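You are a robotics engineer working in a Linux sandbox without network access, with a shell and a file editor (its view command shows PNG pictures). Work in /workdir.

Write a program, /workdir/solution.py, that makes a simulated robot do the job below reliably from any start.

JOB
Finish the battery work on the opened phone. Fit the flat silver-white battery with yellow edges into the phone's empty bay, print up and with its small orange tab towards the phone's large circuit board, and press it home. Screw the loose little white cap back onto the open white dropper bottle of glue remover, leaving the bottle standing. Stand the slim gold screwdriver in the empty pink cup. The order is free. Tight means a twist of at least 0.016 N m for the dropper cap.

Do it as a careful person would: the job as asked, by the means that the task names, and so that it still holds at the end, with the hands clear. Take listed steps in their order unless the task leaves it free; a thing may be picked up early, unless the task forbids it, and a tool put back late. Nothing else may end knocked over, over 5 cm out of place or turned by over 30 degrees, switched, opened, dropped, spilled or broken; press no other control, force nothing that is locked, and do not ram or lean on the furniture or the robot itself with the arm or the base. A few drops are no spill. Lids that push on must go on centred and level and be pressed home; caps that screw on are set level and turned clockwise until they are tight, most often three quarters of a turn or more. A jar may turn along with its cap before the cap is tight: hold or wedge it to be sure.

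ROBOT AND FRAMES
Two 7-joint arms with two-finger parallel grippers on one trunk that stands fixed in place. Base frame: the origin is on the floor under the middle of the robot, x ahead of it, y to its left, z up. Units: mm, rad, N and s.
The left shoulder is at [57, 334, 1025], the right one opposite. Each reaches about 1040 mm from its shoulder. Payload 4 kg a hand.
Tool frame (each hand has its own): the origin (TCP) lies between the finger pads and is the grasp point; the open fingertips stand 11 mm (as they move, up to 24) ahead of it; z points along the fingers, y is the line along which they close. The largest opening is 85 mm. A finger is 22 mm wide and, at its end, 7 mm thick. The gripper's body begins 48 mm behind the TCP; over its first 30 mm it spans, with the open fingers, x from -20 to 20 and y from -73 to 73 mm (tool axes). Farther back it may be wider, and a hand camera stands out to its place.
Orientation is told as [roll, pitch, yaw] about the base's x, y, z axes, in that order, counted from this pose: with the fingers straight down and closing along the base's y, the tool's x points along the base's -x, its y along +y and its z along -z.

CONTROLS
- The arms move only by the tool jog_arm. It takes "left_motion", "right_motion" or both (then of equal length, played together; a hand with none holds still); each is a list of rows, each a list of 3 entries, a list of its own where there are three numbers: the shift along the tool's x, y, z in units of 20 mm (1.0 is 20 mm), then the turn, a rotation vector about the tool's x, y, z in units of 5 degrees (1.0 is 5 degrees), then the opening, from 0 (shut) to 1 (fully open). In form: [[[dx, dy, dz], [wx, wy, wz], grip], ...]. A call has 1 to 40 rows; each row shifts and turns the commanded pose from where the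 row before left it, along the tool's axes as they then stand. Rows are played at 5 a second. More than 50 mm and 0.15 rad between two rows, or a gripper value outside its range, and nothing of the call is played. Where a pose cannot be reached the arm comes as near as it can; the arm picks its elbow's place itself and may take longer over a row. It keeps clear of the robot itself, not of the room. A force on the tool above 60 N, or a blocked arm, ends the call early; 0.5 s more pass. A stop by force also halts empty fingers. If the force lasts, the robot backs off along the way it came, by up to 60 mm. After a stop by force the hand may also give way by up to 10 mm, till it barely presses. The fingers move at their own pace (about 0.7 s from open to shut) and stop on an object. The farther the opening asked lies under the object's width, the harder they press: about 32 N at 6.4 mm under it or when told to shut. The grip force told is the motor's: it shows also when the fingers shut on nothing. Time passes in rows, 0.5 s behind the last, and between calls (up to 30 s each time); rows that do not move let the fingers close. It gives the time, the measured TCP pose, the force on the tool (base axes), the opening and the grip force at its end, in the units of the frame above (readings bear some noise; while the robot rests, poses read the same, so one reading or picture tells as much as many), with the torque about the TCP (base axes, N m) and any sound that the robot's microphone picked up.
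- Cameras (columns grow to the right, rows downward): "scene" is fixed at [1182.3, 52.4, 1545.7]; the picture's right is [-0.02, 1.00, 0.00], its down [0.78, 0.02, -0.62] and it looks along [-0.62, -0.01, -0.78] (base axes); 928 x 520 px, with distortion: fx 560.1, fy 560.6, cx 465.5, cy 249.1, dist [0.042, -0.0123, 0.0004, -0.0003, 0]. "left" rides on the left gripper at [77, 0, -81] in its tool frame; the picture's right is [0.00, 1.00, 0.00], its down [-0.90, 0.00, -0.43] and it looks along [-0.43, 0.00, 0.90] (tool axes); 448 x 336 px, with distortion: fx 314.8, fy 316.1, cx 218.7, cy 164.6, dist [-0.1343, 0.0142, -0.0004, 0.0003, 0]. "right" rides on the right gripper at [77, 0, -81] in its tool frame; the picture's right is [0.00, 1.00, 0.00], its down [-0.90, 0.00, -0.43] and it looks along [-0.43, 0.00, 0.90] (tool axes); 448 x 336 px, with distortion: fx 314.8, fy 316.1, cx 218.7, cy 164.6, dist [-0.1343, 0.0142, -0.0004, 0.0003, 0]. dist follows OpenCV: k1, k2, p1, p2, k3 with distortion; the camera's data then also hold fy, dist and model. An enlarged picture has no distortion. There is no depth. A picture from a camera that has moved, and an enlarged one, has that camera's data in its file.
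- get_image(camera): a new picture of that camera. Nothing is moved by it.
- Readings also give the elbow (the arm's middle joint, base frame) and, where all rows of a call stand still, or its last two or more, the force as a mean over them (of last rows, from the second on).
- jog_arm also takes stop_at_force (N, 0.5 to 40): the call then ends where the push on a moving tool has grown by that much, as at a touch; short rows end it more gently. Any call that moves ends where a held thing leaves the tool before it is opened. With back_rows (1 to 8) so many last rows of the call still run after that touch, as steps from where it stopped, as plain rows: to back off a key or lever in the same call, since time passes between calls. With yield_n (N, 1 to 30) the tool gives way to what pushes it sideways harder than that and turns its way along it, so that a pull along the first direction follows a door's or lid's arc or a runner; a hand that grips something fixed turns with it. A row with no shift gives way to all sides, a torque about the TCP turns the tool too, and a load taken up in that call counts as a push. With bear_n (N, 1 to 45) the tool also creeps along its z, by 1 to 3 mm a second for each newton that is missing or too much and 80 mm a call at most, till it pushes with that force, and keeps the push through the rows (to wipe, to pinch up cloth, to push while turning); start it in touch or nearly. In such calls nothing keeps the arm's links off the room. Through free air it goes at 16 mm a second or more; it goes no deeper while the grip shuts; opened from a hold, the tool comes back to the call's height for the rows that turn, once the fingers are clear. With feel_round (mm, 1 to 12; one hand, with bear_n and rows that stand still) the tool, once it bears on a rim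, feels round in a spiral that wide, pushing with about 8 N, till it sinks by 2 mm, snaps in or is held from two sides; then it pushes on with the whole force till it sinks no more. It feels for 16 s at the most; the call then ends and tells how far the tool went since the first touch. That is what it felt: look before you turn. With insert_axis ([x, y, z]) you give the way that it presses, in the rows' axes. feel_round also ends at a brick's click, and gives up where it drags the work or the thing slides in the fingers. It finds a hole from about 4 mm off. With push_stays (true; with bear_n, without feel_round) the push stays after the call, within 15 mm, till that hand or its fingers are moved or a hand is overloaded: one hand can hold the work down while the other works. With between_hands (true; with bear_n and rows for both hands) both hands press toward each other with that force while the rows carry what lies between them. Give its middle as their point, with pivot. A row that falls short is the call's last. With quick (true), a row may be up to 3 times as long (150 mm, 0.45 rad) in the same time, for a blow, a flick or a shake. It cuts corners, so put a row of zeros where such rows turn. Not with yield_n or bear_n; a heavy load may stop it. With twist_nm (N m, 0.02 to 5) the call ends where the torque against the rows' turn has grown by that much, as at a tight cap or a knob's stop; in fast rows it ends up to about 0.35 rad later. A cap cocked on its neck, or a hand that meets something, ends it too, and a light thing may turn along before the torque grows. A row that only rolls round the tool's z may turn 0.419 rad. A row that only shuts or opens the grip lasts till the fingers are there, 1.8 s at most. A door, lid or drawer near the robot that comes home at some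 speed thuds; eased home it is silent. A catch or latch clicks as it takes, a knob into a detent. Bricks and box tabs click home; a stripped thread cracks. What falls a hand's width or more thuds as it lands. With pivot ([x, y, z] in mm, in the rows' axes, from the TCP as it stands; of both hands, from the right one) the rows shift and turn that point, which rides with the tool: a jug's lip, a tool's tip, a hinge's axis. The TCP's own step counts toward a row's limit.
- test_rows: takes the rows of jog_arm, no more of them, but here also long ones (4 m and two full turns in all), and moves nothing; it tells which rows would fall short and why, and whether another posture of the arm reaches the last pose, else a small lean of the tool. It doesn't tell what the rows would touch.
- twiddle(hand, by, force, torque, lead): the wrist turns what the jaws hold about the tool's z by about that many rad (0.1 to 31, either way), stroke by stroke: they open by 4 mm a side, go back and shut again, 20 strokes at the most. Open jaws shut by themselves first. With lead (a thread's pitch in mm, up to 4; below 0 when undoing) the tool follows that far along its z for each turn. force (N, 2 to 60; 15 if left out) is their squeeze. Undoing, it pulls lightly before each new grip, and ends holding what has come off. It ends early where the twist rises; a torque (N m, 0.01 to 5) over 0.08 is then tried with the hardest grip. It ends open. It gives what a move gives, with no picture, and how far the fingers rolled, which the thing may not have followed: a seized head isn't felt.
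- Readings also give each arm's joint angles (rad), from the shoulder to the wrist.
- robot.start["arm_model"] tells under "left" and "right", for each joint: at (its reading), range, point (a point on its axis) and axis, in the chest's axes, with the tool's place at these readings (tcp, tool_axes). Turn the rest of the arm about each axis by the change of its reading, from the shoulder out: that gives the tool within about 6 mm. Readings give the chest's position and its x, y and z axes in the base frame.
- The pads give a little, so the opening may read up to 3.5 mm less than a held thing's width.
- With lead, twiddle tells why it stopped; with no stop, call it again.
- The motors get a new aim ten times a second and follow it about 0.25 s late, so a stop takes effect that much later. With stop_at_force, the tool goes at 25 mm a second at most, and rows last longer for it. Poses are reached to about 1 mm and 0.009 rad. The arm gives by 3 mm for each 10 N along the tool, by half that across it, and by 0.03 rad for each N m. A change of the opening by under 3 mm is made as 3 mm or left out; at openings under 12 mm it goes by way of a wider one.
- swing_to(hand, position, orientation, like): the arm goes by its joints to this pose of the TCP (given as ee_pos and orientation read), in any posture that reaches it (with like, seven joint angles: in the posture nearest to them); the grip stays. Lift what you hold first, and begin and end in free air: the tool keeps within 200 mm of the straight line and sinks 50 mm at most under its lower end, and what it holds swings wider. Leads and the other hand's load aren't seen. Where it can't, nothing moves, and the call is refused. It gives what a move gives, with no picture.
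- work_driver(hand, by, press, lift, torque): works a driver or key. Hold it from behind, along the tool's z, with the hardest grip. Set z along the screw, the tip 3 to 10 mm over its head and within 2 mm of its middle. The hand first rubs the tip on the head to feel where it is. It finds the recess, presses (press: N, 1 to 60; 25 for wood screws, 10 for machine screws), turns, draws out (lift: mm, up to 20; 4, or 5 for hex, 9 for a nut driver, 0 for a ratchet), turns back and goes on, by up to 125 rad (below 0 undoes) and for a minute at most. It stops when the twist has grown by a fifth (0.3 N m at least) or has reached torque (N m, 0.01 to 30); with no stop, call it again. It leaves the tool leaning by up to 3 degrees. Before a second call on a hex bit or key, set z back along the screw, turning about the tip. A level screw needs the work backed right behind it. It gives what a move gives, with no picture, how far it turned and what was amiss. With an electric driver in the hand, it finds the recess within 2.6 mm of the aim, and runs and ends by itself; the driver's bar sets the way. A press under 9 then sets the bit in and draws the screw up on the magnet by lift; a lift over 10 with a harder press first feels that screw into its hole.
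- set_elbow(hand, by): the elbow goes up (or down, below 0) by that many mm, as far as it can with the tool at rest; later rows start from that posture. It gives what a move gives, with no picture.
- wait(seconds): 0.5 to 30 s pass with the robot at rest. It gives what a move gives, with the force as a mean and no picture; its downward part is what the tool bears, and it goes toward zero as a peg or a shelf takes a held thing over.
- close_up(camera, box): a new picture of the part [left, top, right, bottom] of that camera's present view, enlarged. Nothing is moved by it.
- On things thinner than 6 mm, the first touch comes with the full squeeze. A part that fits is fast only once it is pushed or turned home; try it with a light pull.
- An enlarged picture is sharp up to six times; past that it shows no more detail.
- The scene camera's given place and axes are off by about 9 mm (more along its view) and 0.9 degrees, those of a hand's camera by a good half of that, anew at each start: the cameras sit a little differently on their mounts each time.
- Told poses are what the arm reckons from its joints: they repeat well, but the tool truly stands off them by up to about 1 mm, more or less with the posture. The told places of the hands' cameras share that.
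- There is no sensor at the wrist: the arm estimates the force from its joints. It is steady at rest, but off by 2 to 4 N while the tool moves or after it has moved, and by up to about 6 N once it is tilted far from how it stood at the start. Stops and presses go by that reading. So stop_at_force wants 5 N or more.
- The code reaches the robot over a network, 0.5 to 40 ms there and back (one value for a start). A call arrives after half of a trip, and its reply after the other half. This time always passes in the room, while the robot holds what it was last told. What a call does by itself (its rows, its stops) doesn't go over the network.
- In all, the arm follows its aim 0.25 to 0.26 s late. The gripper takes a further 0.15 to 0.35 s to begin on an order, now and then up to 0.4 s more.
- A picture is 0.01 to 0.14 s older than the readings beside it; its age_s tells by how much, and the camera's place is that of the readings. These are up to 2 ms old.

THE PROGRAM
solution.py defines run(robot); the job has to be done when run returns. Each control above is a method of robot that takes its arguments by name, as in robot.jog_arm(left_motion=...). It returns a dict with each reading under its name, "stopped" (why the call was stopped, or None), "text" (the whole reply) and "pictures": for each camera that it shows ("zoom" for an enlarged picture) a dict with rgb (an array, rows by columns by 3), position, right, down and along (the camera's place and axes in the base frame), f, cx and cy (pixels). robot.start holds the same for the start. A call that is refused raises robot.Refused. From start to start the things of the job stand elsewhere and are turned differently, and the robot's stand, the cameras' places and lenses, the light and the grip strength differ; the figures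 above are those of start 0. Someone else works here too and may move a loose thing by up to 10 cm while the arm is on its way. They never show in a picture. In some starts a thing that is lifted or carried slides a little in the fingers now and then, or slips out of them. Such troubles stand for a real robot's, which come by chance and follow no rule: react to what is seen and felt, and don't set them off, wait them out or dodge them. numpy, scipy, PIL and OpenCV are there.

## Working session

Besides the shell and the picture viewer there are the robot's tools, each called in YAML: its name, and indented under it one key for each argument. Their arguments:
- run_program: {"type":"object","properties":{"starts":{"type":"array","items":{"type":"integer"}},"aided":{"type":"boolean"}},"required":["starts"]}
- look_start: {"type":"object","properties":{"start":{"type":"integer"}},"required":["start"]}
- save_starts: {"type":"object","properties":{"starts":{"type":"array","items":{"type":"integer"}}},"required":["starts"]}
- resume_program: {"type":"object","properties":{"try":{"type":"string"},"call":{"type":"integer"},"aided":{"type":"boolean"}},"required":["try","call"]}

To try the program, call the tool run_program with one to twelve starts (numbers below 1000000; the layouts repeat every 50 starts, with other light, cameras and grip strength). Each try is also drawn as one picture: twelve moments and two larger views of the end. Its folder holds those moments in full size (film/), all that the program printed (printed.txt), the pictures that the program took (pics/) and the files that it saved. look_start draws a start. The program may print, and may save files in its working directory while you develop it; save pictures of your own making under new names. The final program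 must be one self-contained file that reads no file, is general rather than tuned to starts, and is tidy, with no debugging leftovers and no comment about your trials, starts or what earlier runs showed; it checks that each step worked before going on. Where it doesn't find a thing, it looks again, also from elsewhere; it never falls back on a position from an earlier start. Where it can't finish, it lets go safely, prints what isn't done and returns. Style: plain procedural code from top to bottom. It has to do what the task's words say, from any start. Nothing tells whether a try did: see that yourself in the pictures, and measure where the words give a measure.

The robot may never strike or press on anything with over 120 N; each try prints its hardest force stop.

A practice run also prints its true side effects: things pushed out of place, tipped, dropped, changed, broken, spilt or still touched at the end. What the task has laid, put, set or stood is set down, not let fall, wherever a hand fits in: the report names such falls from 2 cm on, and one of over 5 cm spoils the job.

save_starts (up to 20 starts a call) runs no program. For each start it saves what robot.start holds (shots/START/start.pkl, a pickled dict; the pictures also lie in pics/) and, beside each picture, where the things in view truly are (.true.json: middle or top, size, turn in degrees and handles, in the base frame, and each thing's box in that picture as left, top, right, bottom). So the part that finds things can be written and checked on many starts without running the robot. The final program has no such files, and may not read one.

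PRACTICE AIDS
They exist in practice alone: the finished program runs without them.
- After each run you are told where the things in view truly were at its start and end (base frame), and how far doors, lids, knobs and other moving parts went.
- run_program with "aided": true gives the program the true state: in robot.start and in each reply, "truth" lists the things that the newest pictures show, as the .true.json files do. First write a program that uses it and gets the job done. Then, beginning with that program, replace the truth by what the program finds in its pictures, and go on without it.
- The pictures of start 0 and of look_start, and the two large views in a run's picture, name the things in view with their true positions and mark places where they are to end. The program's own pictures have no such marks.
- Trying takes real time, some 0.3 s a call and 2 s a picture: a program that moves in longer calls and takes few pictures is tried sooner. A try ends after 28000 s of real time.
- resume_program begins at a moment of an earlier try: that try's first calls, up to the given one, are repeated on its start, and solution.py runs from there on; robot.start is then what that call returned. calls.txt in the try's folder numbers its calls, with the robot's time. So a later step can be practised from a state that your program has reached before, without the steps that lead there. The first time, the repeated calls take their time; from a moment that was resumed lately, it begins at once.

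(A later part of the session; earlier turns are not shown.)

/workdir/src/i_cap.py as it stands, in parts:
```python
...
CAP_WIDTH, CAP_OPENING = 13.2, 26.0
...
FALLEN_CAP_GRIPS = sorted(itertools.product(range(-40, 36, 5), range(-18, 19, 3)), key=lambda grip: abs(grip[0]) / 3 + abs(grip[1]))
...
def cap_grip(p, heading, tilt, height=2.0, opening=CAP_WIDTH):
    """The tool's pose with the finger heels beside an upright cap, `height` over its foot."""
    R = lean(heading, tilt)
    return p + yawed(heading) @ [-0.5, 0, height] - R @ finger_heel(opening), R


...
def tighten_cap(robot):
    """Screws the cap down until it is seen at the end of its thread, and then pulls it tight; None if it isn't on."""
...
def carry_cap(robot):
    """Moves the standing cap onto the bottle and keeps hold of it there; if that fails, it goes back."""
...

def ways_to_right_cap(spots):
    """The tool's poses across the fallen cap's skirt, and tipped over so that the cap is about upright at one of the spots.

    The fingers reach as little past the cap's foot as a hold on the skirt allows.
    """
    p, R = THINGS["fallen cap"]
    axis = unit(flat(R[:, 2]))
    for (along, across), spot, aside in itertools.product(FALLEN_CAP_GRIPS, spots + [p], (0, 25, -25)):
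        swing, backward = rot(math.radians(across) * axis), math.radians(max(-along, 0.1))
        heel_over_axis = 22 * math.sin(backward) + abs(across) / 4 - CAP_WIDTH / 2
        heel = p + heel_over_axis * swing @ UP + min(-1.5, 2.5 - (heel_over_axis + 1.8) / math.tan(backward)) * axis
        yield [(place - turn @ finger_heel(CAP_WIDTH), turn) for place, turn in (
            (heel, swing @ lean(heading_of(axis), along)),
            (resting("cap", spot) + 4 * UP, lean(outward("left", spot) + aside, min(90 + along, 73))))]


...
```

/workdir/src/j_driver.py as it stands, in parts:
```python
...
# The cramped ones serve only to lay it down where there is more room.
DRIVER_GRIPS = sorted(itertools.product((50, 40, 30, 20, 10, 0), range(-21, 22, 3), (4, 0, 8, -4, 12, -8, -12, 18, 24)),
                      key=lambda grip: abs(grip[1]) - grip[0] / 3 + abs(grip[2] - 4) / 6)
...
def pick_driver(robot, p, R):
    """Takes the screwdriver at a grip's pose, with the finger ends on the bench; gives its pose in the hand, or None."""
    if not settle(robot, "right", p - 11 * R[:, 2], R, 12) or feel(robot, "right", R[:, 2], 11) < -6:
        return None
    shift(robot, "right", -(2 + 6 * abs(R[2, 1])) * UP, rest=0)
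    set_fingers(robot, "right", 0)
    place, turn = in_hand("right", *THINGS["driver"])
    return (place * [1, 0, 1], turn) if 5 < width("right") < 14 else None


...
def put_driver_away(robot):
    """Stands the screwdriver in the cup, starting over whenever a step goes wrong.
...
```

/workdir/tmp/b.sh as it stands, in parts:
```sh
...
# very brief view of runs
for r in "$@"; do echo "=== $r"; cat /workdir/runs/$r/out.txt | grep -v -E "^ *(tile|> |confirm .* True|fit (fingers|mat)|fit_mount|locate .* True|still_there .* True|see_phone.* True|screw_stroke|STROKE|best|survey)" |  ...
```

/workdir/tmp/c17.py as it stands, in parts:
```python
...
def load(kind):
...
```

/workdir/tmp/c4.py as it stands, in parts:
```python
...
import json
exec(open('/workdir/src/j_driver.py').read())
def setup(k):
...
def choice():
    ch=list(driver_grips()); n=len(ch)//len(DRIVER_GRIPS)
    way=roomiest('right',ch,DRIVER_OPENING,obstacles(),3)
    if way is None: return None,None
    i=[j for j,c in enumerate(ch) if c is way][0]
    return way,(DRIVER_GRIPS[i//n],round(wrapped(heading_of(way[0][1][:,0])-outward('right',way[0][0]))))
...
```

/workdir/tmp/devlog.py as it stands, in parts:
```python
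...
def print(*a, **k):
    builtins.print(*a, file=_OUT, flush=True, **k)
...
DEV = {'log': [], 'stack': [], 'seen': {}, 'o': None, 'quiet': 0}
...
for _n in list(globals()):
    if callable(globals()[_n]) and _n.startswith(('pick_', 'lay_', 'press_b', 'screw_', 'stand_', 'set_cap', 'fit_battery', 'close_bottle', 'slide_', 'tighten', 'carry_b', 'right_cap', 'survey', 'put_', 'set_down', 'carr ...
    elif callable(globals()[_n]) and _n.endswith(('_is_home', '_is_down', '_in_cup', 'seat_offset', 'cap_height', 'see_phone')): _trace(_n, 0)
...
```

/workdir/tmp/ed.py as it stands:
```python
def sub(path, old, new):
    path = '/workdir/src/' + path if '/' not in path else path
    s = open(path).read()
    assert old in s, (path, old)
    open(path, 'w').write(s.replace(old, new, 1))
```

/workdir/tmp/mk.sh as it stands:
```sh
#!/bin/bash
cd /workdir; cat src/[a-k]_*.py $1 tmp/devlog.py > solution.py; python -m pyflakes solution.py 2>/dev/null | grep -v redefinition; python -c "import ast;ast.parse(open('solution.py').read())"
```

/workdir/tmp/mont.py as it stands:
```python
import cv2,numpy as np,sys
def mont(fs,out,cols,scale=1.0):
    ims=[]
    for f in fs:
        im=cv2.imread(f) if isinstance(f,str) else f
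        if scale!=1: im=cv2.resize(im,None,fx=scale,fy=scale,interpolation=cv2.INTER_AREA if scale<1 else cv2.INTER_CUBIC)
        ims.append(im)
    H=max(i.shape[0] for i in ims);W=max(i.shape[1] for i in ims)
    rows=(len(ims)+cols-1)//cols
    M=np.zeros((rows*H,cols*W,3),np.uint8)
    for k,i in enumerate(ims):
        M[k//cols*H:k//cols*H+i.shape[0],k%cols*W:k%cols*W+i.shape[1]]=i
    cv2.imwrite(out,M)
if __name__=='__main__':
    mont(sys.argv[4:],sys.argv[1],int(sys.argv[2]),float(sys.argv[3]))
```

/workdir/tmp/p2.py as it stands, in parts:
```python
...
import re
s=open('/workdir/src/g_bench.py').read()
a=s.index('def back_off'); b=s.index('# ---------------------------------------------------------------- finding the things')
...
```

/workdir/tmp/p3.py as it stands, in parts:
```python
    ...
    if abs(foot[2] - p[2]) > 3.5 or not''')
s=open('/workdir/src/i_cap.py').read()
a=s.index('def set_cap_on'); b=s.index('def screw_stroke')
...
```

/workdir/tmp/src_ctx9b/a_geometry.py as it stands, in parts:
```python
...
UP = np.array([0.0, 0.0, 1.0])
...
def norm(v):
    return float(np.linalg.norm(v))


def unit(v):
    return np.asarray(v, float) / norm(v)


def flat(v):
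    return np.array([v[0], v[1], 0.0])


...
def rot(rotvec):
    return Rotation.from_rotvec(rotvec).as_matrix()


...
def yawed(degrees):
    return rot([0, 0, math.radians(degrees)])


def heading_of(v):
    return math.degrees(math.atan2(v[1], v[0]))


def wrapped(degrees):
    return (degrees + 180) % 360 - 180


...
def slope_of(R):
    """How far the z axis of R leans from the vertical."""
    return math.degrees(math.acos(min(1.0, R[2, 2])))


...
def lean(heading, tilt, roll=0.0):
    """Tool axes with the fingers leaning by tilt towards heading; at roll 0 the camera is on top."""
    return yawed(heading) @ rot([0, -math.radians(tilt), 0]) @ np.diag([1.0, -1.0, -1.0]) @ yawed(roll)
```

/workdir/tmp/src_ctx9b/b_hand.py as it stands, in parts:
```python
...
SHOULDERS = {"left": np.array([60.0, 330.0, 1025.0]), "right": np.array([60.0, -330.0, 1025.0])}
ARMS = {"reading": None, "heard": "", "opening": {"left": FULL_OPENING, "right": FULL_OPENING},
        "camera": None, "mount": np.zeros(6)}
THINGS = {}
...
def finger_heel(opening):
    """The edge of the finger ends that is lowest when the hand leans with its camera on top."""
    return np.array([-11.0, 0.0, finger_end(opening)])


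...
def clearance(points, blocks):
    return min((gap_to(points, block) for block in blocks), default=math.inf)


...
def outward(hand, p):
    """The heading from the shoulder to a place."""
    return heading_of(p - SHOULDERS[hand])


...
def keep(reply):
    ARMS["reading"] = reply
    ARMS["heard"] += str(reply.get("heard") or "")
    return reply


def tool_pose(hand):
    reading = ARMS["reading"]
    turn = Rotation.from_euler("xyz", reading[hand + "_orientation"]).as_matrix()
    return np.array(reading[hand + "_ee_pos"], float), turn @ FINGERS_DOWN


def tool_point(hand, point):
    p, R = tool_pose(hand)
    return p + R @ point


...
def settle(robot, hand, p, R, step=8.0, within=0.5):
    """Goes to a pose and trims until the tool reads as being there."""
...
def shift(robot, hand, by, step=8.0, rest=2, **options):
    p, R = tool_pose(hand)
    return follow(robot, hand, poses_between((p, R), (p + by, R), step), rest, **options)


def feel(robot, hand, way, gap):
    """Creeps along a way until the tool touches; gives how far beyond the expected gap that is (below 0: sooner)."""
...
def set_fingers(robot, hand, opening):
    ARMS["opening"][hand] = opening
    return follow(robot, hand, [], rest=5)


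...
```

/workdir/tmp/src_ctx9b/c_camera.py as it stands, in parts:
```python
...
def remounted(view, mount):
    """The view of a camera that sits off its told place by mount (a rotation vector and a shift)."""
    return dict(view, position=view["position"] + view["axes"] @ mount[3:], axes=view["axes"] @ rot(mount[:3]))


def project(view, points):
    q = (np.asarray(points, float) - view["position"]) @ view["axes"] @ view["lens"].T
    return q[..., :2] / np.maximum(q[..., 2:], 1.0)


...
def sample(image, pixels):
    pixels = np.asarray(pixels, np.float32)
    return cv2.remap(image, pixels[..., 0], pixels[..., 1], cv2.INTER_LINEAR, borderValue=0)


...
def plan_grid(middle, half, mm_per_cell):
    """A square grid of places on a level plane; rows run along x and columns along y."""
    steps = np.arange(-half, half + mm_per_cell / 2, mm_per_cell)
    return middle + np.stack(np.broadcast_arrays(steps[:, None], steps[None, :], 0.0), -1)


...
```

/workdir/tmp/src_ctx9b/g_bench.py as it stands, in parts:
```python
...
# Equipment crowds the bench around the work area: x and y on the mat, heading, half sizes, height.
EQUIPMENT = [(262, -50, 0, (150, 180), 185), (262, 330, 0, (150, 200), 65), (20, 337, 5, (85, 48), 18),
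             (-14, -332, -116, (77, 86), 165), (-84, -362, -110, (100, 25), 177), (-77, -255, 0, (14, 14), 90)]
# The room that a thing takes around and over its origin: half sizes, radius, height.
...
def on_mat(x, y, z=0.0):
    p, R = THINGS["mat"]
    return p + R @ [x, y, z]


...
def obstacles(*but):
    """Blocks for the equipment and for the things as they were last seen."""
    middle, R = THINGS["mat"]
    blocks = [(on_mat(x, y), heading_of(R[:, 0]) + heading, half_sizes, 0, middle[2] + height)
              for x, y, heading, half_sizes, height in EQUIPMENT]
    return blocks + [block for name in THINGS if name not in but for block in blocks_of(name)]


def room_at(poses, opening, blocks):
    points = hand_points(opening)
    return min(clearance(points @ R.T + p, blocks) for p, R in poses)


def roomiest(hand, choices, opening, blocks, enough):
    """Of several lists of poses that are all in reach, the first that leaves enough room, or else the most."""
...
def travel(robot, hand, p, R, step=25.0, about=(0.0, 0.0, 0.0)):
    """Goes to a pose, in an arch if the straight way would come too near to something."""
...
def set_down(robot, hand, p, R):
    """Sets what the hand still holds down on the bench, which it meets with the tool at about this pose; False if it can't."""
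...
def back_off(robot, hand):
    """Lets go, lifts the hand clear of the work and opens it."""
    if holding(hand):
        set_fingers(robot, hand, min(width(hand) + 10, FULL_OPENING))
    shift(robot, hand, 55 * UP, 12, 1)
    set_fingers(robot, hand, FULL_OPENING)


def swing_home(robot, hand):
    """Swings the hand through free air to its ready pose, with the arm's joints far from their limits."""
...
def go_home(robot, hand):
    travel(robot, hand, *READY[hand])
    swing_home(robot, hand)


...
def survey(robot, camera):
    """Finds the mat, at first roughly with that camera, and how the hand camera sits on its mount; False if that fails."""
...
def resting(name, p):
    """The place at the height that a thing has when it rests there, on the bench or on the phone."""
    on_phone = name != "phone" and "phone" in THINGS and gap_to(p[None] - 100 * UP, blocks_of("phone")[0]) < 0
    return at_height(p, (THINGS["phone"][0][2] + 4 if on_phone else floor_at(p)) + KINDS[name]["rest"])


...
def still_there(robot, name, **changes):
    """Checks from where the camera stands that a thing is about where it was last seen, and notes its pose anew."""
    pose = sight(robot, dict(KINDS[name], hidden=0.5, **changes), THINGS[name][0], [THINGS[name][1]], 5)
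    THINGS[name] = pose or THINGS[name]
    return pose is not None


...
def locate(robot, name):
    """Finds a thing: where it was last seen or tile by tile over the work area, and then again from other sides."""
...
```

```bash
cd /workdir && cat tmp/off.py; cat > tmp/plan.py <<'E'
from off import *
L=pickle.load(open('/workdir/runs/051_start65/log.pkl','rb'))
THINGS['mat']=L[-1]['things']['mat']
print(THINGS['mat'])
tiles_=[]
for z,idx in ((-3,(1,4,2)),(9,(1,4,2))):
  row=[]
  for i in idx:
    v=L[i]['view']; v=dict(v,rgb=v['rgb'].astype(np.float32),free=v['free'].astype(np.float32))
    # survey views were logged before the mount was known
    v=remounted(v,np.zeros(6))
    g=plan_grid(on_mat(10,260,z),150,0.7)
    im=sample(v['rgb'],project(v,g))[...,::-1].astype(np.uint8).copy()
    for b in obstacles():
        m,h,hs,r,top=b
        c=[m+yawed(h)@[a*hs[0],b_*hs[1],0] for a,b_ in((1,1),(1,-1),(-1,-1),(-1,1))]
        pts=np.array([((q-g[0,0])[[1,0]]/0.7) for q in c]).astype(np.int32)
        cv2.polylines(im,[pts],True,(0,255,0),1)
    row.append(im[::-1,::-1])
  tiles_.append(np.hstack(row))
cv2.imwrite('/workdir/tmp/v.png',np.vstack(tiles_))
E
cd tmp && python plan.py && python c10.py
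```

```text
import pickle,sys,glob,time
sys.path.insert(0,'/workdir/tmp')
from mont import mont
for f in sorted(glob.glob('/workdir/src/[a-g]_*.py')): exec(open(f).read())
np.set_printoptions(precision=2, suppress=True, linewidth=200)
def conv(v):
    v=dict(v,rgb=v['rgb'].astype(np.float32),free=v['free'].astype(np.float32))
    if 'lens' not in v:
        K=np.array([[v['focal'][0],0,v['middle'][0]],[0,v['focal'][1],v['middle'][1]],[0,0,1]])
        v['lens']=K; v['rgb']=cv2.undistort(v['rgb'],K,v['dist']); v['free']=cv2.undistort(v['free'],K,v['dist'])
    return v
def logs(pat):
    for d in sorted(sum([glob.glob('/workdir/runs/'+g) for g in pat.split(',')],[])):
        L=pickle.load(open(d+'/log.pkl','rb'))
        for l in L: l['view']=conv(l['view'])
        yield d.split('/')[-1],L
def V(L,tag): return [l['view'] for l in L if l['tag']==tag]
def draw(view,kind,p,R,scale=1):
    im=cv2.resize(view['rgb'][...,::-1].astype(np.uint8),None,fx=scale,fy=scale,interpolation=cv2.INTER_CUBIC)
    e=edges_of(kind,view,p,R,kind['spacing']/1.5); u,n=edges_in_picture(view,e,p,R)
    for a,b,s in zip((u+0.5)*scale-0.5,n,e[:,9]):
        cv2.line(im,tuple((a*16).astype(int)),tuple(((a+b*3)*16).astype(int)),(0,0,255) if s else (0,200,0),1,cv2.LINE_AA,4)
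    return im
def euler(R): return Rotation.from_matrix(R).as_euler('xyz',degrees=True)
(array([901.69, -24.08, 762.07]), array([[ 1.  , -0.03,  0.  ],
       [ 0.03,  1.  ,  0.  ],
       [ 0.  ,  0.  ,  1.  ]]))
none [-51. 273.   4.] 138 d 695 clr 9 2.6
none [-59. 264.   4.] -16 d 688 clr 17 2.2
none [-29. 273.   4.] -38 d 717 clr 12 1.8
none [ -5. 277.   4.] -44 d 740 clr 11 1.6
-50 46 delta [ 2.  2.  7.  7.  7.  7. 12. 12. 12. 12. 12. 12. 12. 17. 17. 17. 17. 17. 17. 17. 17. 17. 17. 17. 17. 17. 17. 17. 17. 17. 17. 22. 22. 22. 22. 22. 27. 27. 32. 32. 42. 47. 99. 99. 99. 99.]
low 14.531333563625253 low0 -0.7197042743184738 0.2915224370568694 t 2.5650312900543213
none [-37. 226.   4.] 174 d 764 clr 12 1.9
none [ 24. 197.   4.] 89 d 830 clr 38 0.1
none [-11. 220.   4.] -30 d 792 clr 16 1.2
none [  5. 227.   4.] -3 d 807 clr 9 1.0
none [-32. 277.   4.] 11 d 763 clr 7 1.4
none [  5. 278.   4.] -6 d 799 clr 10 1.2
0 52 delta [ 0.  0.  0.  0.  0.  2.  2.  2.  2.  2.  7.  7. 12. 12. 12. 12. 12. 12. 12. 12. 17. 17. 17. 17. 17. 22. 22. 22. 22. 22. 22. 22. 27. 27. 27. 27. 27. 32. 32. 32. 32. 32. 32. 37. 37. 52. 99. 99. 99.
 99. 99. 99.]
low 15.360741981497313 low0 -0.7751098143090758 0.2905592192007589 t 1.8837895393371582
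none [-21. 211.   4.] -100 d 832 clr 33 0.1
none [ 21. 224.   4.] 113 d 872 clr 10 0.1
none [-52. 267.   4.] 29 d 794 clr 15 0.9
none [ 12. 179.   4.] -125 d 871 clr 29 0.1
none [-50. 203.   4.] -158 d 805 clr 13 1.2
none [-58. 265.   4.] 22 d 788 clr 16 1.1
none [-44. 216.   4.] 11 d 809 clr 14 0.9
none [-49. 203.   4.] 9 d 806 clr 18 1.0
none [-17. 278.   4.] -63 d 828 clr 8 0.3
none [ 19. 209.   4.] -132 d 872 clr 35 0.1
none [ 10. 222.   4.] 73 d 861 clr 13 0.1
none [-44. 165.   4.] -118 d 819 clr 17 0.1
none [ -9. 269.   4.] 97 d 836 clr 18 0.1
none [-23. 248.   4.] 69 d 824 clr 37 0.1
none [  7. 238.   4.] 24 d 855 clr 16 0.4
none [  9. 189.   4.] 61 d 866 clr 35 0.1
50 54 delta [ 0.  0.  0.  0.  0.  0.  0.  0.  0.  0.  0.  2.  2.  2.  7.  7. 17. 17. 17. 17. 17. 17. 22. 37. 42. 47. 47. 47. 47. 47. 52. 52. 52. 52. 52. 52. 52. 52. 99. 99. 99. 99. 99. 99. 99. 99. 99. 99. 99.
 99. 99. 99. 99. 99.]
low 16.05915468058913 low0 -0.7258069523390986 0.2762571188474112 t 1.155334711074829
```

View /workdir/tmp/v.png

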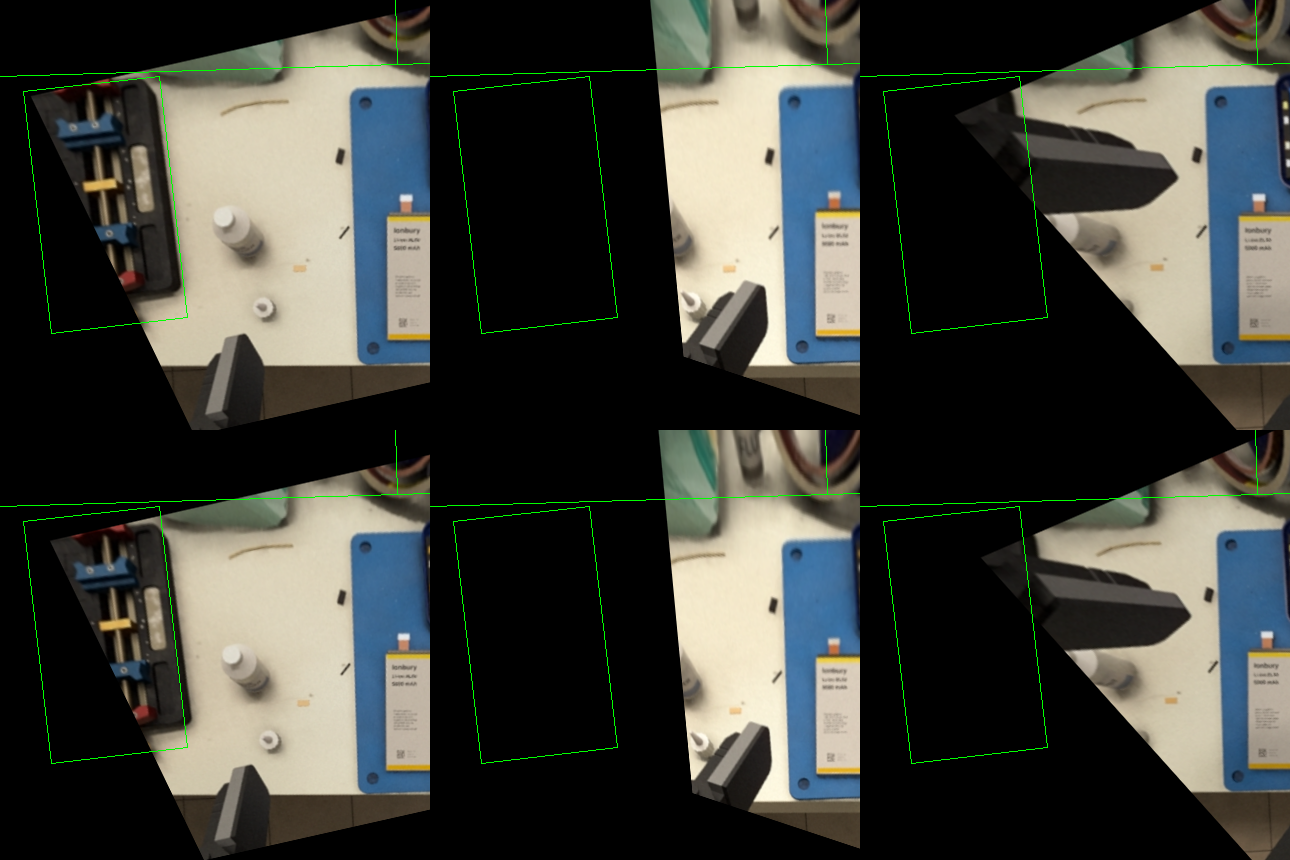

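```bash
cd /workdir && for d in runs/0*; do f=$d/out.txt; [ -f $f ] || continue; n=$(grep -c "left the tool" $f); if [ $n -gt 0 ]; then echo "$d: $(grep -B30 'left the tool' $f | grep -E '> (lay_battery|set_cap_on|stand_driver|right_cap|pick_driver)' | awk '{print $2}' | tail -$n | tr '\n' ' ') n=$n"; fi; done; echo; echo "full runs:"; for d in runs/0*; do f=$d/out.txt; [ -f $f ] || continue; grep -q "^put_driver_away" $f && grep -q "^fit_battery" $f && echo -n "$(basename $d) "; done
```

```text
runs/015_start4:  n=1
runs/015_start5:  n=1
runs/015_start6:  n=1
runs/017_start4:  n=1
runs/022_start1: pick_driver pick_driver pick_driver pick_driver pick_driver  n=5
runs/025_start1: lay_battery lay_battery pick_driver stand_driver pick_driver stand_driver  n=6
runs/026_start5: stand_driver  n=1
runs/026_start7: stand_driver  n=1
runs/027_start1:  n=1
runs/027_start7:  n=1
runs/029_start1: pick_driver  n=1
runs/035_start2: pick_driver stand_driver  n=2
runs/036_start24: set_cap_on  n=1
runs/039_start10: lay_battery lay_battery  n=2
runs/039_start11: stand_driver  n=1
runs/039_start7: pick_driver stand_driver  n=2
runs/040_start22: lay_battery lay_battery  n=2
runs/041_start27: set_cap_on  n=1
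runs/047_start29: pick_driver stand_driver  n=2
runs/048_start29: pick_driver pick_driver  n=2
runs/049_start29: pick_driver pick_driver  n=2
runs/050_start6: lay_battery  n=1
runs/051_start65: set_cap_on  n=1

full runs:
022_start1 022_start2 025_start1 025_start3 025_start4 025_start6 034_start1 034_start26 034_start35 034_start9 035_start13 035_start16 035_start2 035_start35 036_start0 036_start21 036_start24 036_start36 039_start10 039_start11 039_start12 039_start14 039_start3 039_start5 039_start7 039_start8 040_start15 040_start17 040_start18 040_start19 040_start20 040_start22 040_start23 040_start25 041_start27 041_start28 041_start29 041_start30 041_start31 041_start32 041_start33 041_start34 047_start12 047_start13 047_start29 047_start37 047_start38 047_start39 050_start1 050_start16 050_start2 050_start26 050_start35 050_start4 050_start6 050_start9 051_start53 051_start55 051_start57 051_start58 051_start60 051_start61 051_start64 051_start65 
```

```bash
cd /workdir && for r in 036_start24 041_start27 035_start2 039_start11 039_start7 047_start29 039_start10 040_start22 050_start6 026_start5 026_start7; do echo "== $r"; grep -E "TRUTH|left the tool|^(fit_battery|close_bottle|put_driver_away) " runs/$r/out.txt | sed -E 's/ +/ /g; s/\.0([], ])/\1/g' | cut -c1-75 | grep -A3 -B3 "left the tool"; grep -E "^(fit_battery|close_bottle|put_driver_away) " runs/$r/out.txt | awk '{printf "%s %s; ", $1, $3}'; echo; done
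```

```text
== 036_start24
fit_battery -> True t 147.1
 TRUTH cap [790, 200, 781] -91 1 t 180.8
 TRUTH cap [768, 209, 770] -130 0 t 181.9
 STOPPED: stopped in row 5 (left hand): the held thing left the tool; the c
 TRUTH cap [769, 209, 780] -130 0 t 221.1
 TRUTH cap [742, 154, 847] -109 0 t 222.2
 TRUTH cap [741, 155, 816] -88 3 t 225.7
fit_battery True; close_bottle True; put_driver_away True; 
== 041_start27
 TRUTH cap [790, 200, 771] -89 0 t 181.0
 TRUTH cap [789, 199, 780] -88 0 t 219.5
 TRUTH cap [845, 250, 766] 6 90 t 220.6
 STOPPED: stopped in row 8 (left hand): the held thing left the tool; the c
 TRUTH cap [841, 249, 766] 6 90 t 222.7
 TRUTH cap [841, 249, 787] 6 90 t 407.9
 TRUTH cap [855, 232, 836] -72 19 t 409.4
fit_battery True; close_bottle True; put_driver_away True; 
== 035_start2
 TRUTH cup [907, -193, 793] -115 0 t 10.2
 TRUTH battery [867, 34, 786] -90 0 t 111.8
 TRUTH battery [895, -85, 774] -98 4 t 113.3
 STOPPED: stopped in row 13 (left hand): the held thing left the tool; the 
fit_battery -> True t 151.1
 TRUTH cap [840, 149, 781] -90 0 t 182.0
 TRUTH cap [907, 141, 816] -64 0 t 183.1
--
 TRUTH cap [944, 150, 809] -175 1 t 347.1
close_bottle -> True t 369.6
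 TRUTH driver [855, -221, 767] 172 90 t 416.2
 STOPPED: stopped in row 4 (right hand): the held thing left the tool; the 
 TRUTH driver [855, -221, 840] 171 91 t 465.9
 TRUTH driver [914, -193, 892] -122 8 t 467.2
 TRUTH driver [916, -195, 817] -120 19 t 471.2
fit_battery True; close_bottle True; put_driver_away True; 
== 039_start11
 TRUTH cap [845, 280, 809] -102 0 t 304.7
close_bottle -> True t 368.3
 TRUTH driver [799, -120, 767] -179 90 t 415.4
 STOPPED: stopped in row 4 (right hand): the held thing left the tool; the 
 TRUTH driver [798, -121, 840] -176 92 t 462.4
 TRUTH driver [834, -109, 991] -143 8 t 463.8
 TRUTH driver [834, -108, 890] -142 6 t 470.4
fit_battery True; close_bottle True; put_driver_away True; 
== 039_start7
 TRUTH cup [875, -160, 793] -90 0 t 18.4
 TRUTH battery [868, 85, 785] -90 0 t 117.7
 TRUTH battery [893, -16, 777] -97 4 t 119.2
 STOPPED: stopped in row 12 (left hand): the held thing left the tool; the 
 TRUTH battery [893, -16, 785] -97 4 t 151.8
 TRUTH battery [896, -37, 785] -100 5 t 152.9
 TRUTH battery [896, -36, 780] -100 5 t 154.2
--
 TRUTH cap [910, 228, 809] -172 0 t 456.1
close_bottle -> True t 483.6
 TRUTH driver [847, -162, 767] 177 90 t 529.1
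 STOPPED: stopped in row 4 (right hand): the held thing left the tool; the 
 TRUTH driver [847, -162, 840] 176 91 t 575.3
 TRUTH driver [882, -157, 924] -73 9 t 576.7
 TRUTH driver [883, -156, 893] -72 9 t 582.1
fit_battery True; close_bottle True; put_driver_away True; 
== 047_start29
TRUTH cap [840, 150, 770] -90 0 t None
TRUTH battery [867, 35, 765] -90 0 t None
TRUTH cup [875, -210, 793] -90 0 t None
 STOPPED: stopped in row 5 (left hand): the held thing left the tool; the c
 TRUTH battery [867, 34, 785] -90 0 t 162.7
 TRUTH battery [894, -86, 787] -99 4 t 164.3
 TRUTH battery [894, -85, 782] -100 4 t 167.4
--
close_bottle -> True t 418.2
 TRUTH driver [825, -203, 840] -3 91 t 463.1
 TRUTH driver [838, -227, 767] -138 90 t 464.4
 STOPPED: stopped in row 7 (right hand): the held thing left the tool; the 
put_driver_away -> False t 488.4
fit_battery True; close_bottle True; put_driver_away False; 
== 039_start10
TRUTH cap [790, 150, 770] -90 0 t None
 TRUTH battery [818, 34, 785] -90 0 t 122.2
 TRUTH battery [837, -56, 777] -97 4 t 123.7
 STOPPED: stopped in row 11 (left hand): the held thing left the tool; the 
 TRUTH battery [838, -55, 787] -97 4 t 155.4
 TRUTH battery [843, -88, 775] -99 4 t 156.7
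 STOPPED: stopped in row 5 (left hand): the held thing left the tool; the c
 TRUTH battery [846, -87, 773] -101 4 t 181.8
fit_battery -> True t 194.2
 TRUTH cap [790, 150, 780] -90 0 t 235.4
fit_battery True; close_bottle True; put_driver_away True; 
== 040_start22
 TRUTH cup [875, -160, 793] -90 0 t 18.7
 TRUTH battery [867, 84, 787] -90 0 t 118.7
 TRUTH battery [883, 25, 773] -95 9 t 120.2
 STOPPED: stopped in row 8 (left hand): the held thing left the tool; the c
 STOPPED: stopped in row 4 (left hand): the held thing left the tool; the c
 TRUTH battery [882, 22, 787] -95 9 t 220.0
 TRUTH battery [893, -37, 787] -99 6 t 221.3
 TRUTH battery [893, -36, 782] -99 6 t 223.5
fit_battery True; close_bottle True; put_driver_away True; 
== 050_start6
 TRUTH battery [793, -37, 785] -99 5 t 93.4
 TRUTH phone [800, -50, 772] -103 4 t 96.6
 TRUTH battery [793, -49, 774] -101 4 t 96.6
 STOPPED: stopped in row 3 (left hand): the held thing left the tool; the c
fit_battery -> True t 130.2
 TRUTH cap [740, 200, 780] -90 0 t 161.3
 TRUTH cap [754, 173, 816] -65 0 t 162.4
fit_battery True; close_bottle True; put_driver_away True; 
== 026_start5
TRUTH battery [817, 135, 765] -90 0 t None
 TRUTH cup [825, -110, 793] -90 0 t 10.7
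 TRUTH driver [787, -107, 767] -2 90 t 91.3
 STOPPED: stopped in row 4 (right hand): the held thing left the tool; the 
 TRUTH driver [789, -107, 841] -2 91 t 138.0
 TRUTH driver [799, -145, 767] 178 92 t 139.3
put_driver_away -> False t 367.5
put_driver_away False; 
== 026_start7
TRUTH battery [867, 85, 765] -90 0 t None
 TRUTH cup [875, -160, 793] -90 0 t 19.2
 TRUTH driver [850, -160, 767] 175 90 t 108.8
 STOPPED: stopped in row 4 (right hand): the held thing left the tool; the 
 TRUTH driver [849, -160, 840] 174 91 t 153.3
 TRUTH driver [930, -234, 767] -150 92 t 154.8
 TRUTH cup [909, -195, 785] -159 89 t 154.8
put_driver_away False; 
```

```bash
cd /workdir && cp -r src tmp/src_ctx10a && cat tmp/ed.py && cat > tmp/p6.py <<'E'
from ed import sub
import re
sub('/workdir/src/g_bench.py','''EQUIPMENT = [(262, -50, 0, (150, 180), 185), (262, 330, 0, (150, 200), 65), (20, 337, 5, (85, 48), 18),
''','''EQUIPMENT = [(262, -50, 0, (150, 180), 185), (262, 330, 0, (150, 200), 65), (29, 338, 5, (72, 48), 18), (-52, 319, 5, (11, 8), 18),
''')
sub('/workdir/src/j_driver.py','itertools.product((50, 40, 30, 20, 10, 0), range','itertools.product((53, 42, 30, 20, 10, 0), range')
sub('/workdir/src/j_driver.py','''    """Takes the screwdriver at a grip's pose, with the finger ends on the bench; gives its pose in the hand, or None."""
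    if not settle(robot, "right", p - 11 * R[:, 2], R, 12) or feel(robot, "right", R[:, 2], 11) < -6:
        return None
    shift(robot, "right", -(2 + 6 * abs(R[2, 1])) * UP, rest=0)
''','''    """Takes the screwdriver at a grip's pose; gives its pose in the hand, or None.

    Fingers that close on the mat drag it, so they stay just over it unless they have yet to sink round the handle.
    """
    beyond = feel(robot, "right", R[:, 2], 11) if settle(robot, "right", p - 11 * R[:, 2], R, 12) else -math.inf
    if beyond < -6:
        return None
    shift(robot, "right", np.clip(1.5 * (beyond + 2.2), -4.0, 0.7) * UP, rest=1)
''')
s=open('/workdir/src/i_cap.py').read()
i=s.index('def ways_to_right_cap')
s=s[:i]+'''def ways_to_right_cap():
    """The tool's poses across the fallen cap's skirt, and tipped over so that the cap is about upright on a free spot.

    The fingers reach as little past the cap's foot as a hold on the skirt allows.
    """
    p, R = THINGS["fallen cap"]
    axis = unit(flat(R[:, 2]))
    for (along, across), spot, aside in itertools.product(FALLEN_CAP_GRIPS, free_spots(), (0, 25, -25)):
        swing, backward = rot(math.radians(across) * axis), math.radians(max(-along, 0.1))
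        heel_over_axis = 22 * math.sin(backward) + abs(across) / 4 - CAP_WIDTH / 2
        heel = p + heel_over_axis * swing @ UP + min(-1.5, 2.5 - (heel_over_axis + 1.8) / math.tan(backward)) * axis
        yield [(place - turn @ finger_heel(CAP_WIDTH), turn) for place, turn in (
            (heel, swing @ lean(heading_of(axis), along)), (spot + 4 * UP, lean(outward("left", spot) + aside, min(90 + along, 73))))]


def ways_to_move_cap():
    """The tool's poses astride the fallen cap, however it lies, and with it laid on a free spot, spout towards the arm."""
    p, R = THINGS["fallen cap"]
    ahead = outward("left", p)
    asides = sorted(itertools.product(range(-75, 76, 15), range(-45, 46, 15)),
                    key=lambda pair: abs(pair[0]) / 2 - abs(wrapped(heading_of(R[:, 2]) - pair[0] + pair[1] - ahead)))
    for (taken, laid), spot, tilt in itertools.product(asides, free_spots(), (45, 55, 35, 25)):
        across = yawed(ahead + taken)[:, 1]
        yield [cap_grip(p + 6 * (across @ R[:, 2]) * across, ahead + taken, tilt, -CAP_WIDTH / 2),
               cap_grip(spot, outward("left", spot) + laid, tilt, 0.0)]


def carry_fallen_cap(robot, way, opening, name):
    """Takes the fallen cap at the first pose of a way and sets it down at the second, where it is noted under that name."""
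    (p, R), before, unrolled = way[0], THINGS["fallen cap"][0], tool_pose("left")[1]
    ARMS["opening"]["left"] = 50.0
    if not (travel(robot, "left", p + 55 * UP, R) and still_there(robot, "fallen cap")):
        return
    ARMS["opening"]["left"] = opening
    if settle(robot, "left", p + flat(THINGS.pop("fallen cap")[0] - before) + 8 * UP, R) and feel(robot, "left", -UP, 8) > -4:
        set_fingers(robot, "left", 0)
        shift(robot, "left", 20 * UP, 6, 1)
        travel(robot, "left", tool_pose("left")[0], unrolled)
        set_down(robot, "left", *way[1])
        THINGS[name] = resting(name, tool_point("left", finger_heel(CAP_WIDTH))), np.eye(3)


def right_cap(robot):
    """Stands the fallen cap up, or else lays it where that can be done; False if it can't be gripped.

    It tips the last of the way onto its foot by itself when the fingers open.
    """
    for ways, opening, name in ((ways_to_right_cap, 22.0, "cap"), (ways_to_move_cap, 28.0, "fallen cap")):
        way = roomiest("left", ways(), opening, obstacles(), 4)
        if way:
            carry_fallen_cap(robot, way, opening, name)
            return True
    return False


def close_bottle(robot):
    """Sets the cap on the bottle and screws it tight, starting over whenever a step goes wrong."""
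    for _ in range(12):
        if not locate(robot, "bottle"):
            return False
        names = sorted(("cap", "fallen cap"), key=lambda name: name not in THINGS)
        found = next((name for name in names if locate(robot, name)), None)
        if found == "cap":
            tight = tighten_cap(robot) if carry_cap(robot) else None
            if tight is not None:
                return tight
        elif not (found and right_cap(robot)):
            return False
        back_off(robot, "left")
    return False
'''
s=s.replace('def ways_to_right_cap():','''def free_spots():
    """The two places along the near side of the bench that leave the cap the most room."""
    spots = [resting("cap", on_mat(-62, y)) for y in (120, 185, 210, 235)]
    return sorted(spots, key=lambda spot: -clearance(spot[None], obstacles()))[:2]


def ways_to_right_cap():''')
open('/workdir/src/i_cap.py','w').write(s)
E
cd tmp && python p6.py && cat > c18.py <<'E'
from off import *
for f in ('i_cap',): exec(open('/workdir/src/%s.py'%f).read())
import random
random.seed(1)
def plan():
    for ways, opening, name in ((ways_to_right_cap, 22.0, "cap"), (ways_to_move_cap, 28.0, "fallen cap")):
        way = roomiest("left", ways(), opening, obstacles(), 4)
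        if way: return way,name,room_at(way,opening,obstacles())
    return None,None,None
tot=bad=0
for ox in (-50,0,50):
  res=[]
  for n in range(70):
    THINGS.clear(); THINGS['mat']=np.array([851.+ox,-24+random.choice((-50,0,50)),762.5]),yawed(2)
    THINGS['phone']=on_mat(-12,-11,6.5),yawed(-9)
    THINGS['bottle']=resting('bottle',on_mat(random.uniform(-60,50),random.uniform(185,260))),np.eye(3)
    spot=resting('cap',on_mat(-53,226))
    if norm(spot-THINGS['bottle'][0])<30: continue
    while True:
        p=resting('fallen cap',(spot+THINGS['bottle'][0])/2+[random.gauss(-10,35),random.gauss(0,35),0])
        h=random.uniform(-180,180)
        if clearance(p[None],obstacles())>7 and clearance((p+15*yawed(h)[:,0])[None],obstacles())>1 and p[0]>755+ox+8: break
    THINGS['fallen cap']=p,yawed(h)@rot([0,math.pi/2,0])
    steps=[];t=time.time()
    for k in range(5):
        way,name,room=plan()
        if not way: steps.append('none'); break
        (a,A),(b,B)=way; q,Q=THINGS['fallen cap']
        if name=='cap': steps.append('R%d(%.0f)'%(slope_of(B@A.T@Q),min(room,9))); break
        steps.append('M(%.0f)'%min(room,9)); THINGS['fallen cap']=resting('fallen cap',b+B@A.T@(q-a)),B@A.T@Q
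    tot+=1
    if steps[-1][0]!='R': bad+=1; print('BAD',ox,(p-THINGS['mat'][0]).round(),round(h),'d',round(norm(flat(p-SHOULDERS['left']))),'clr',round(clearance(p[None],obstacles())),'bottle',(THINGS['bottle'][0]-p).round(),steps,'%.1f'%(time.time()-t))
    res.append(''.join(steps))
  print(ox,sorted(res))
print(bad,tot)
E
python c18.py
```

```text
def sub(path, old, new):
    path = '/workdir/src/' + path if '/' not in path else path
    s = open(path).read()
    assert old in s, (path, old)
    open(path, 'w').write(s.replace(old, new, 1))
BAD -50 [ 23. 284.   4.] -166 d 773 clr 7 bottle [ -5. -36.  -7.] ['none'] 3.5
-50 ['M(3)R6(9)', 'M(4)R16(9)', 'M(4)R17(9)', 'R0(4)', 'R11(3)', 'R11(9)', 'R11(9)', 'R12(4)', 'R12(7)', 'R12(7)', 'R12(9)', 'R12(9)', 'R12(9)', 'R16(5)', 'R16(9)', 'R16(9)', 'R16(9)', 'R16(9)', 'R16(9)', 'R16(9)', 'R16(9)', 'R16(9)', 'R16(9)', 'R16(9)', 'R16(9)', 'R17(4)', 'R17(9)', 'R17(9)', 'R17(9)', 'R17(9)', 'R17(9)', 'R17(9)', 'R17(9)', 'R17(9)', 'R17(9)', 'R17(9)', 'R17(9)', 'R17(9)', 'R17(9)', 'R17(9)', 'R2(9)', 'R21(5)', 'R21(7)', 'R21(9)', 'R21(9)', 'R21(9)', 'R21(9)', 'R22(9)', 'R26(9)', 'R26(9)', 'R27(6)', 'R27(6)', 'R41(9)', 'R6(5)', 'R6(9)', 'R7(6)', 'R7(9)', 'none']
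BAD 0 [ 25. 235.   4.] 129 d 825 clr 17 bottle [-14. -25.  -7.] ['none'] 1.9
0 ['M(2)R0(9)', 'M(4)R0(9)', 'M(5)R46(9)', 'M(6)R17(9)', 'M(6)R7(9)', 'R0(3)', 'R0(7)', 'R0(9)', 'R0(9)', 'R0(9)', 'R1(9)', 'R12(9)', 'R12(9)', 'R16(6)', 'R16(7)', 'R16(9)', 'R16(9)', 'R16(9)', 'R16(9)', 'R16(9)', 'R17(9)', 'R17(9)', 'R17(9)', 'R2(7)', 'R2(9)', 'R2(9)', 'R2(9)', 'R2(9)', 'R21(9)', 'R21(9)', 'R21(9)', 'R22(7)', 'R26(9)', 'R26(9)', 'R31(9)', 'R32(9)', 'R32(9)', 'R32(9)', 'R32(9)', 'R36(8)', 'R36(9)', 'R36(9)', 'R51(0)', 'R51(9)', 'R6(9)', 'R6(9)', 'R6(9)', 'R6(9)', 'R7(5)', 'R7(9)', 'R7(9)', 'R7(9)', 'none']
BAD 50 [ -9. 251.   4.] -29 d 846 clr 15 bottle [  1. -26.  -7.] ['none'] 1.5
BAD 50 [-21. 208.   4.] 42 d 833 clr 12 bottle [  1. -23.  -7.] ['none'] 1.4
BAD 50 [ 35. 182.   4.] 51 d 884 clr 23 bottle [-35.   4.  -7.] ['none'] 0.6
BAD 50 [  8. 266.   4.] -7 d 854 clr 20 bottle [ 22. -22.  -7.] ['none'] 1.5
BAD 50 [ -4. 215.   4.] -36 d 848 clr 10 bottle [ 8. 20. -7.] ['none'] 1.3
50 ['M(0)R0(9)', 'M(3)R0(9)', 'M(4)R0(9)', 'M(4)R0(9)', 'M(5)R2(9)', 'M(7)R0(9)', 'M(9)R0(9)', 'M(9)R0(9)', 'M(9)R1(9)', 'R0(0)', 'R0(5)', 'R0(8)', 'R0(9)', 'R0(9)', 'R0(9)', 'R0(9)', 'R0(9)', 'R0(9)', 'R0(9)', 'R1(9)', 'R16(4)', 'R16(9)', 'R16(9)', 'R16(9)', 'R17(9)', 'R17(9)', 'R26(4)', 'R26(9)', 'R32(9)', 'R36(9)', 'R36(9)', 'R36(9)', 'R36(9)', 'R37(9)', 'R37(9)', 'R41(5)', 'R41(9)', 'R41(9)', 'R42(9)', 'R46(9)', 'R46(9)', 'R46(9)', 'R47(6)', 'R51(1)', 'R51(4)', 'R51(9)', 'R51(9)', 'R6(9)', 'R7(9)', 'none', 'none', 'none', 'none', 'none']
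7 165
```

```bash
cd /workdir && grep -n -E "> (locate bottle|put_driver|set_cap_on)" runs/051_start65/out.txt runs/051_start57/out.txt | cut -c1-120; cat > tmp/t_rest.py <<'E'


# ---- test harness: goes on from a moment of an earlier try
def run(robot):
    keep(robot.start)
    for hand in ("right", "left"):
        swing_home(robot, hand)
    survey(robot, "scene")
    for name in ("phone", "cup"):
        locate(robot, name)
    go_home(robot, "left")
    if DEV['seen'].get('cap', {'centre': [0, 0, 0]})['centre'][2] < 800:
        close_bottle(robot)
        go_home(robot, "left")
    put_driver_away(robot)
    go_home(robot, "left")
E
sed -i "s/'right_cap', 'survey'/'right_cap', 'carry_f', 'survey'/" tmp/devlog.py; tmp/mk.sh tmp/t_rest.py
```

```text
runs/051_start65/out.txt:26:> locate bottle t 54.0 call 37
runs/051_start65/out.txt:117:  > locate bottle t 202.7 call 137
runs/051_start65/out.txt:135:    > set_cap_on  t 223.6 call 153
runs/051_start65/out.txt:146:  > locate bottle t 230.5 call 157
runs/051_start65/out.txt:270:> put_driver_away  t 494.8 call 362
runs/051_start57/out.txt:26:> locate bottle t 55.2 call 37
runs/051_start57/out.txt:98:  > locate bottle t 165.4 call 112
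runs/051_start57/out.txt:116:    > set_cap_on  t 195.1 call 137
runs/051_start57/out.txt:187:> put_driver_away  t 398.4 call 258
```

resume_program:
  try: "051_start65"
  call: 157
  aided: true

```text
start 65: the program ran to its end; ended at 1214 s after 678 calls; force stops 0; side effects: none; picture: runs/052_start65/film.png
truly, at the start (base frame, mm): opened phone middle [901.0, -37.0, 772.0], turned -99.0 degrees; glue remover bottle middle [888.0, 213.0, 779.0], turned -121.0 degrees; precision screwdriver middle [825.0, -153.0, 767.0], turned 0.0 degrees; cup top [875.0, -160.0, 767.0], turned -90.0 degrees; air flow dial middle [833.0, -282.0, 834.0], turned to 120.0 degrees (shut 0.0, open 240.0); station power switch middle [818.0, -323.0, 829.0], turned to 12.0 degrees (shut -12.0, open 12.0); hot air handpiece middle [830.0, -389.0, 854.0], turned -108.0 degrees; pen cup middle [875.0, -160.0, 793.0], turned -90.0 degrees; charging port board middle [832.0, -26.0, 768.0], turned -99.0 degrees; glue wad middle [881.0, -194.0, 763.0], turned -91.0 degrees; earthing lead middle [794.0, -350.0, 701.0]; hot air station middle [888.0, -351.0, 843.0], turned -114.0 degrees
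truly, at the end (base frame, mm): opened phone middle [902.0, -34.0, 772.0], turned -98.0 degrees; glue remover bottle middle [886.0, 212.0, 779.0], turned 109.0 degrees; precision screwdriver middle [886.0, -160.0, 813.0], turned 112.0 degrees; cup top [875.0, -160.0, 767.0], turned -90.0 degrees; warm preset key middle [820.0, -324.0, 868.0], slid to -0.0 (shut 0.0, open 2.0); hot air handpiece middle [830.0, -389.0, 854.0], turned -108.0 degrees; near clamp screw middle [836.0, 295.0, 772.0], turned to 3.3 degrees (shut -3240.0, open 3240.0); dropper cap middle [886.0, 212.0, 809.0], turned -65.0 degrees; temperature up key middle [833.0, -295.0, 868.0], slid to -0.0 (shut 0.0, open 2.0); station power switch middle [818.0, -323.0, 829.0], turned to 12.0 degrees (shut -12.0, open 12.0); tape scrap middle [869.0, 177.0, 760.0], turned -90.0 degrees; air flow dial middle [833.0, -282.0, 834.0], turned to 120.0 degrees (shut 0.0, open 240.0); near holder jaw middle [884.0, 301.0, 776.0], slid to 0.0 (shut -18.0, open 18.0); charging port board middle [833.0, -24.0, 769.0], turned -98.0 degrees; ribbon cable middle [825.0, 440.0, 761.0], turned 0.0 degrees; board holder middle [918.0, 316.0, 770.0], turned -83.0 degrees
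truly, parts that move: air flow dial turns from 0 (shut) to 240 (open) degrees: 120 at the start, 120 to 120 on the way, 120 at the end; station power switch turns from -12 (shut) to 12 (open) degrees: 12 at the start, 12 to 12 on the way, 12 at the end; near clamp screw turns from -3240 (shut) to 3240 (open) degrees: -0 at the start, -0 to 3.3 on the way, 3.3 at the end; near holder jaw slides from -18 (shut) to 18 (open) mm: 0 at the start, 0 to 0 on the way, 0 at the end; temperature up key slides from 0 (shut) to 2 (open) mm: -0 at the start, -0 to -0 on the way, -0 at the end; temperature down key slides from 0 (shut) to 2 (open) mm: -0 at the start, -0 to -0 on the way, -0 at the end; far holder jaw slides from -18 (shut) to 18 (open) mm: 0 at the start, 0 to 0 on the way, 0 at the end; warm preset key slides from 0 (shut) to 2 (open) mm: -0 at the start, -0 to -0 on the way, -0 at the end
```

resume_program:
  try: "051_start57"
  call: 258
  aided: true

```text
start 57: the program ran to its end; ended at 553 s after 96 calls; force stops 0; side effects: none; picture: runs/053_start57/film.png
truly, at the start (base frame, mm): opened phone middle [901.0, -37.0, 772.0], turned -99.0 degrees; glue remover bottle middle [912.0, 230.0, 779.0], turned 74.0 degrees; precision screwdriver middle [825.0, -153.0, 767.0], turned 0.0 degrees; cup top [875.0, -160.0, 767.0], turned -90.0 degrees; near clamp screw middle [836.0, 293.0, 772.0], turned to -0.0 degrees (shut -3240.0, open 3240.0); warm preset key middle [820.0, -324.0, 868.0], slid to -0.0 (shut 0.0, open 2.0); ribbon cable middle [825.0, 440.0, 761.0], turned 0.0 degrees; air flow dial middle [833.0, -282.0, 834.0], turned to 120.0 degrees (shut 0.0, open 240.0); dropper cap middle [840.0, 200.0, 770.0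], turned -90.0 degrees; station power switch middle [818.0, -323.0, 829.0], turned to 12.0 degrees (shut -12.0, open 12.0); hot air handpiece middle [830.0, -389.0, 854.0], turned -108.0 degrees; near holder jaw middle [884.0, 299.0, 776.0], slid to 0.0 (shut -18.0, open 18.0); board cover middle [870.0, 440.0, 761.0], turned -90.0 degrees; tape scrap middle [869.0, 177.0, 760.0], turned -90.0 degrees; pen cup middle [875.0, -160.0, 793.0], turned -90.0 degrees; board holder middle [918.0, 315.0, 770.0], turned -83.0 degrees
truly, at the end (base frame, mm): opened phone middle [899.0, -37.0, 772.0], turned -98.0 degrees; glue remover bottle middle [910.0, 229.0, 779.0], turned -77.0 degrees; precision screwdriver middle [886.0, -159.0, 813.0], turned 107.0 degrees; cup top [875.0, -160.0, 767.0], turned -90.0 degrees; warm preset key middle [820.0, -324.0, 868.0], slid to -0.0 (shut 0.0, open 2.0); hot air handpiece middle [830.0, -389.0, 854.0], turned -108.0 degrees; near clamp screw middle [836.0, 293.0, 772.0], turned to -0.0 degrees (shut -3240.0, open 3240.0); temperature up key middle [833.0, -295.0, 868.0], slid to -0.0 (shut 0.0, open 2.0); station power switch middle [818.0, -323.0, 829.0], turned to 12.0 degrees (shut -12.0, open 12.0); tape scrap middle [869.0, 177.0, 760.0], turned -90.0 degrees; dropper cap middle [910.0, 229.0, 809.0], turned 150.0 degrees; air flow dial middle [833.0, -282.0, 834.0], turned to 120.0 degrees (shut 0.0, open 240.0); near holder jaw middle [884.0, 299.0, 776.0], slid to 0.0 (shut -18.0, open 18.0); charging port board middle [830.0, -27.0, 768.0], turned -98.0 degrees; ribbon cable middle [825.0, 440.0, 761.0], turned 0.0 degrees; board holder middle [918.0, 315.0, 770.0], turned -83.0 degrees
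truly, parts that move: near clamp screw turns from -3240 (shut) to 3240 (open) degrees: -0 at the start, -0 to -0 on the way, -0 at the end; warm preset key slides from 0 (shut) to 2 (open) mm: -0 at the start, -0 to -0 on the way, -0 at the end; air flow dial turns from 0 (shut) to 240 (open) degrees: 120 at the start, 120 to 120 on the way, 120 at the end; station power switch turns from -12 (shut) to 12 (open) degrees: 12 at the start, 12 to 12 on the way, 12 at the end; near holder jaw slides from -18 (shut) to 18 (open) mm: 0 at the start, 0 to 0 on the way, 0 at the end; far holder jaw slides from -18 (shut) to 18 (open) mm: 0 at the start, 0 to 0 on the way, 0 at the end; rack drawer slides from 0 (shut) to 60 (open) mm: 0 at the start, 0 to 0 on the way, 0 at the end; temperature up key slides from 0 (shut) to 2 (open) mm: -0 at the start, -0 to -0 on the way, -0 at the end
```

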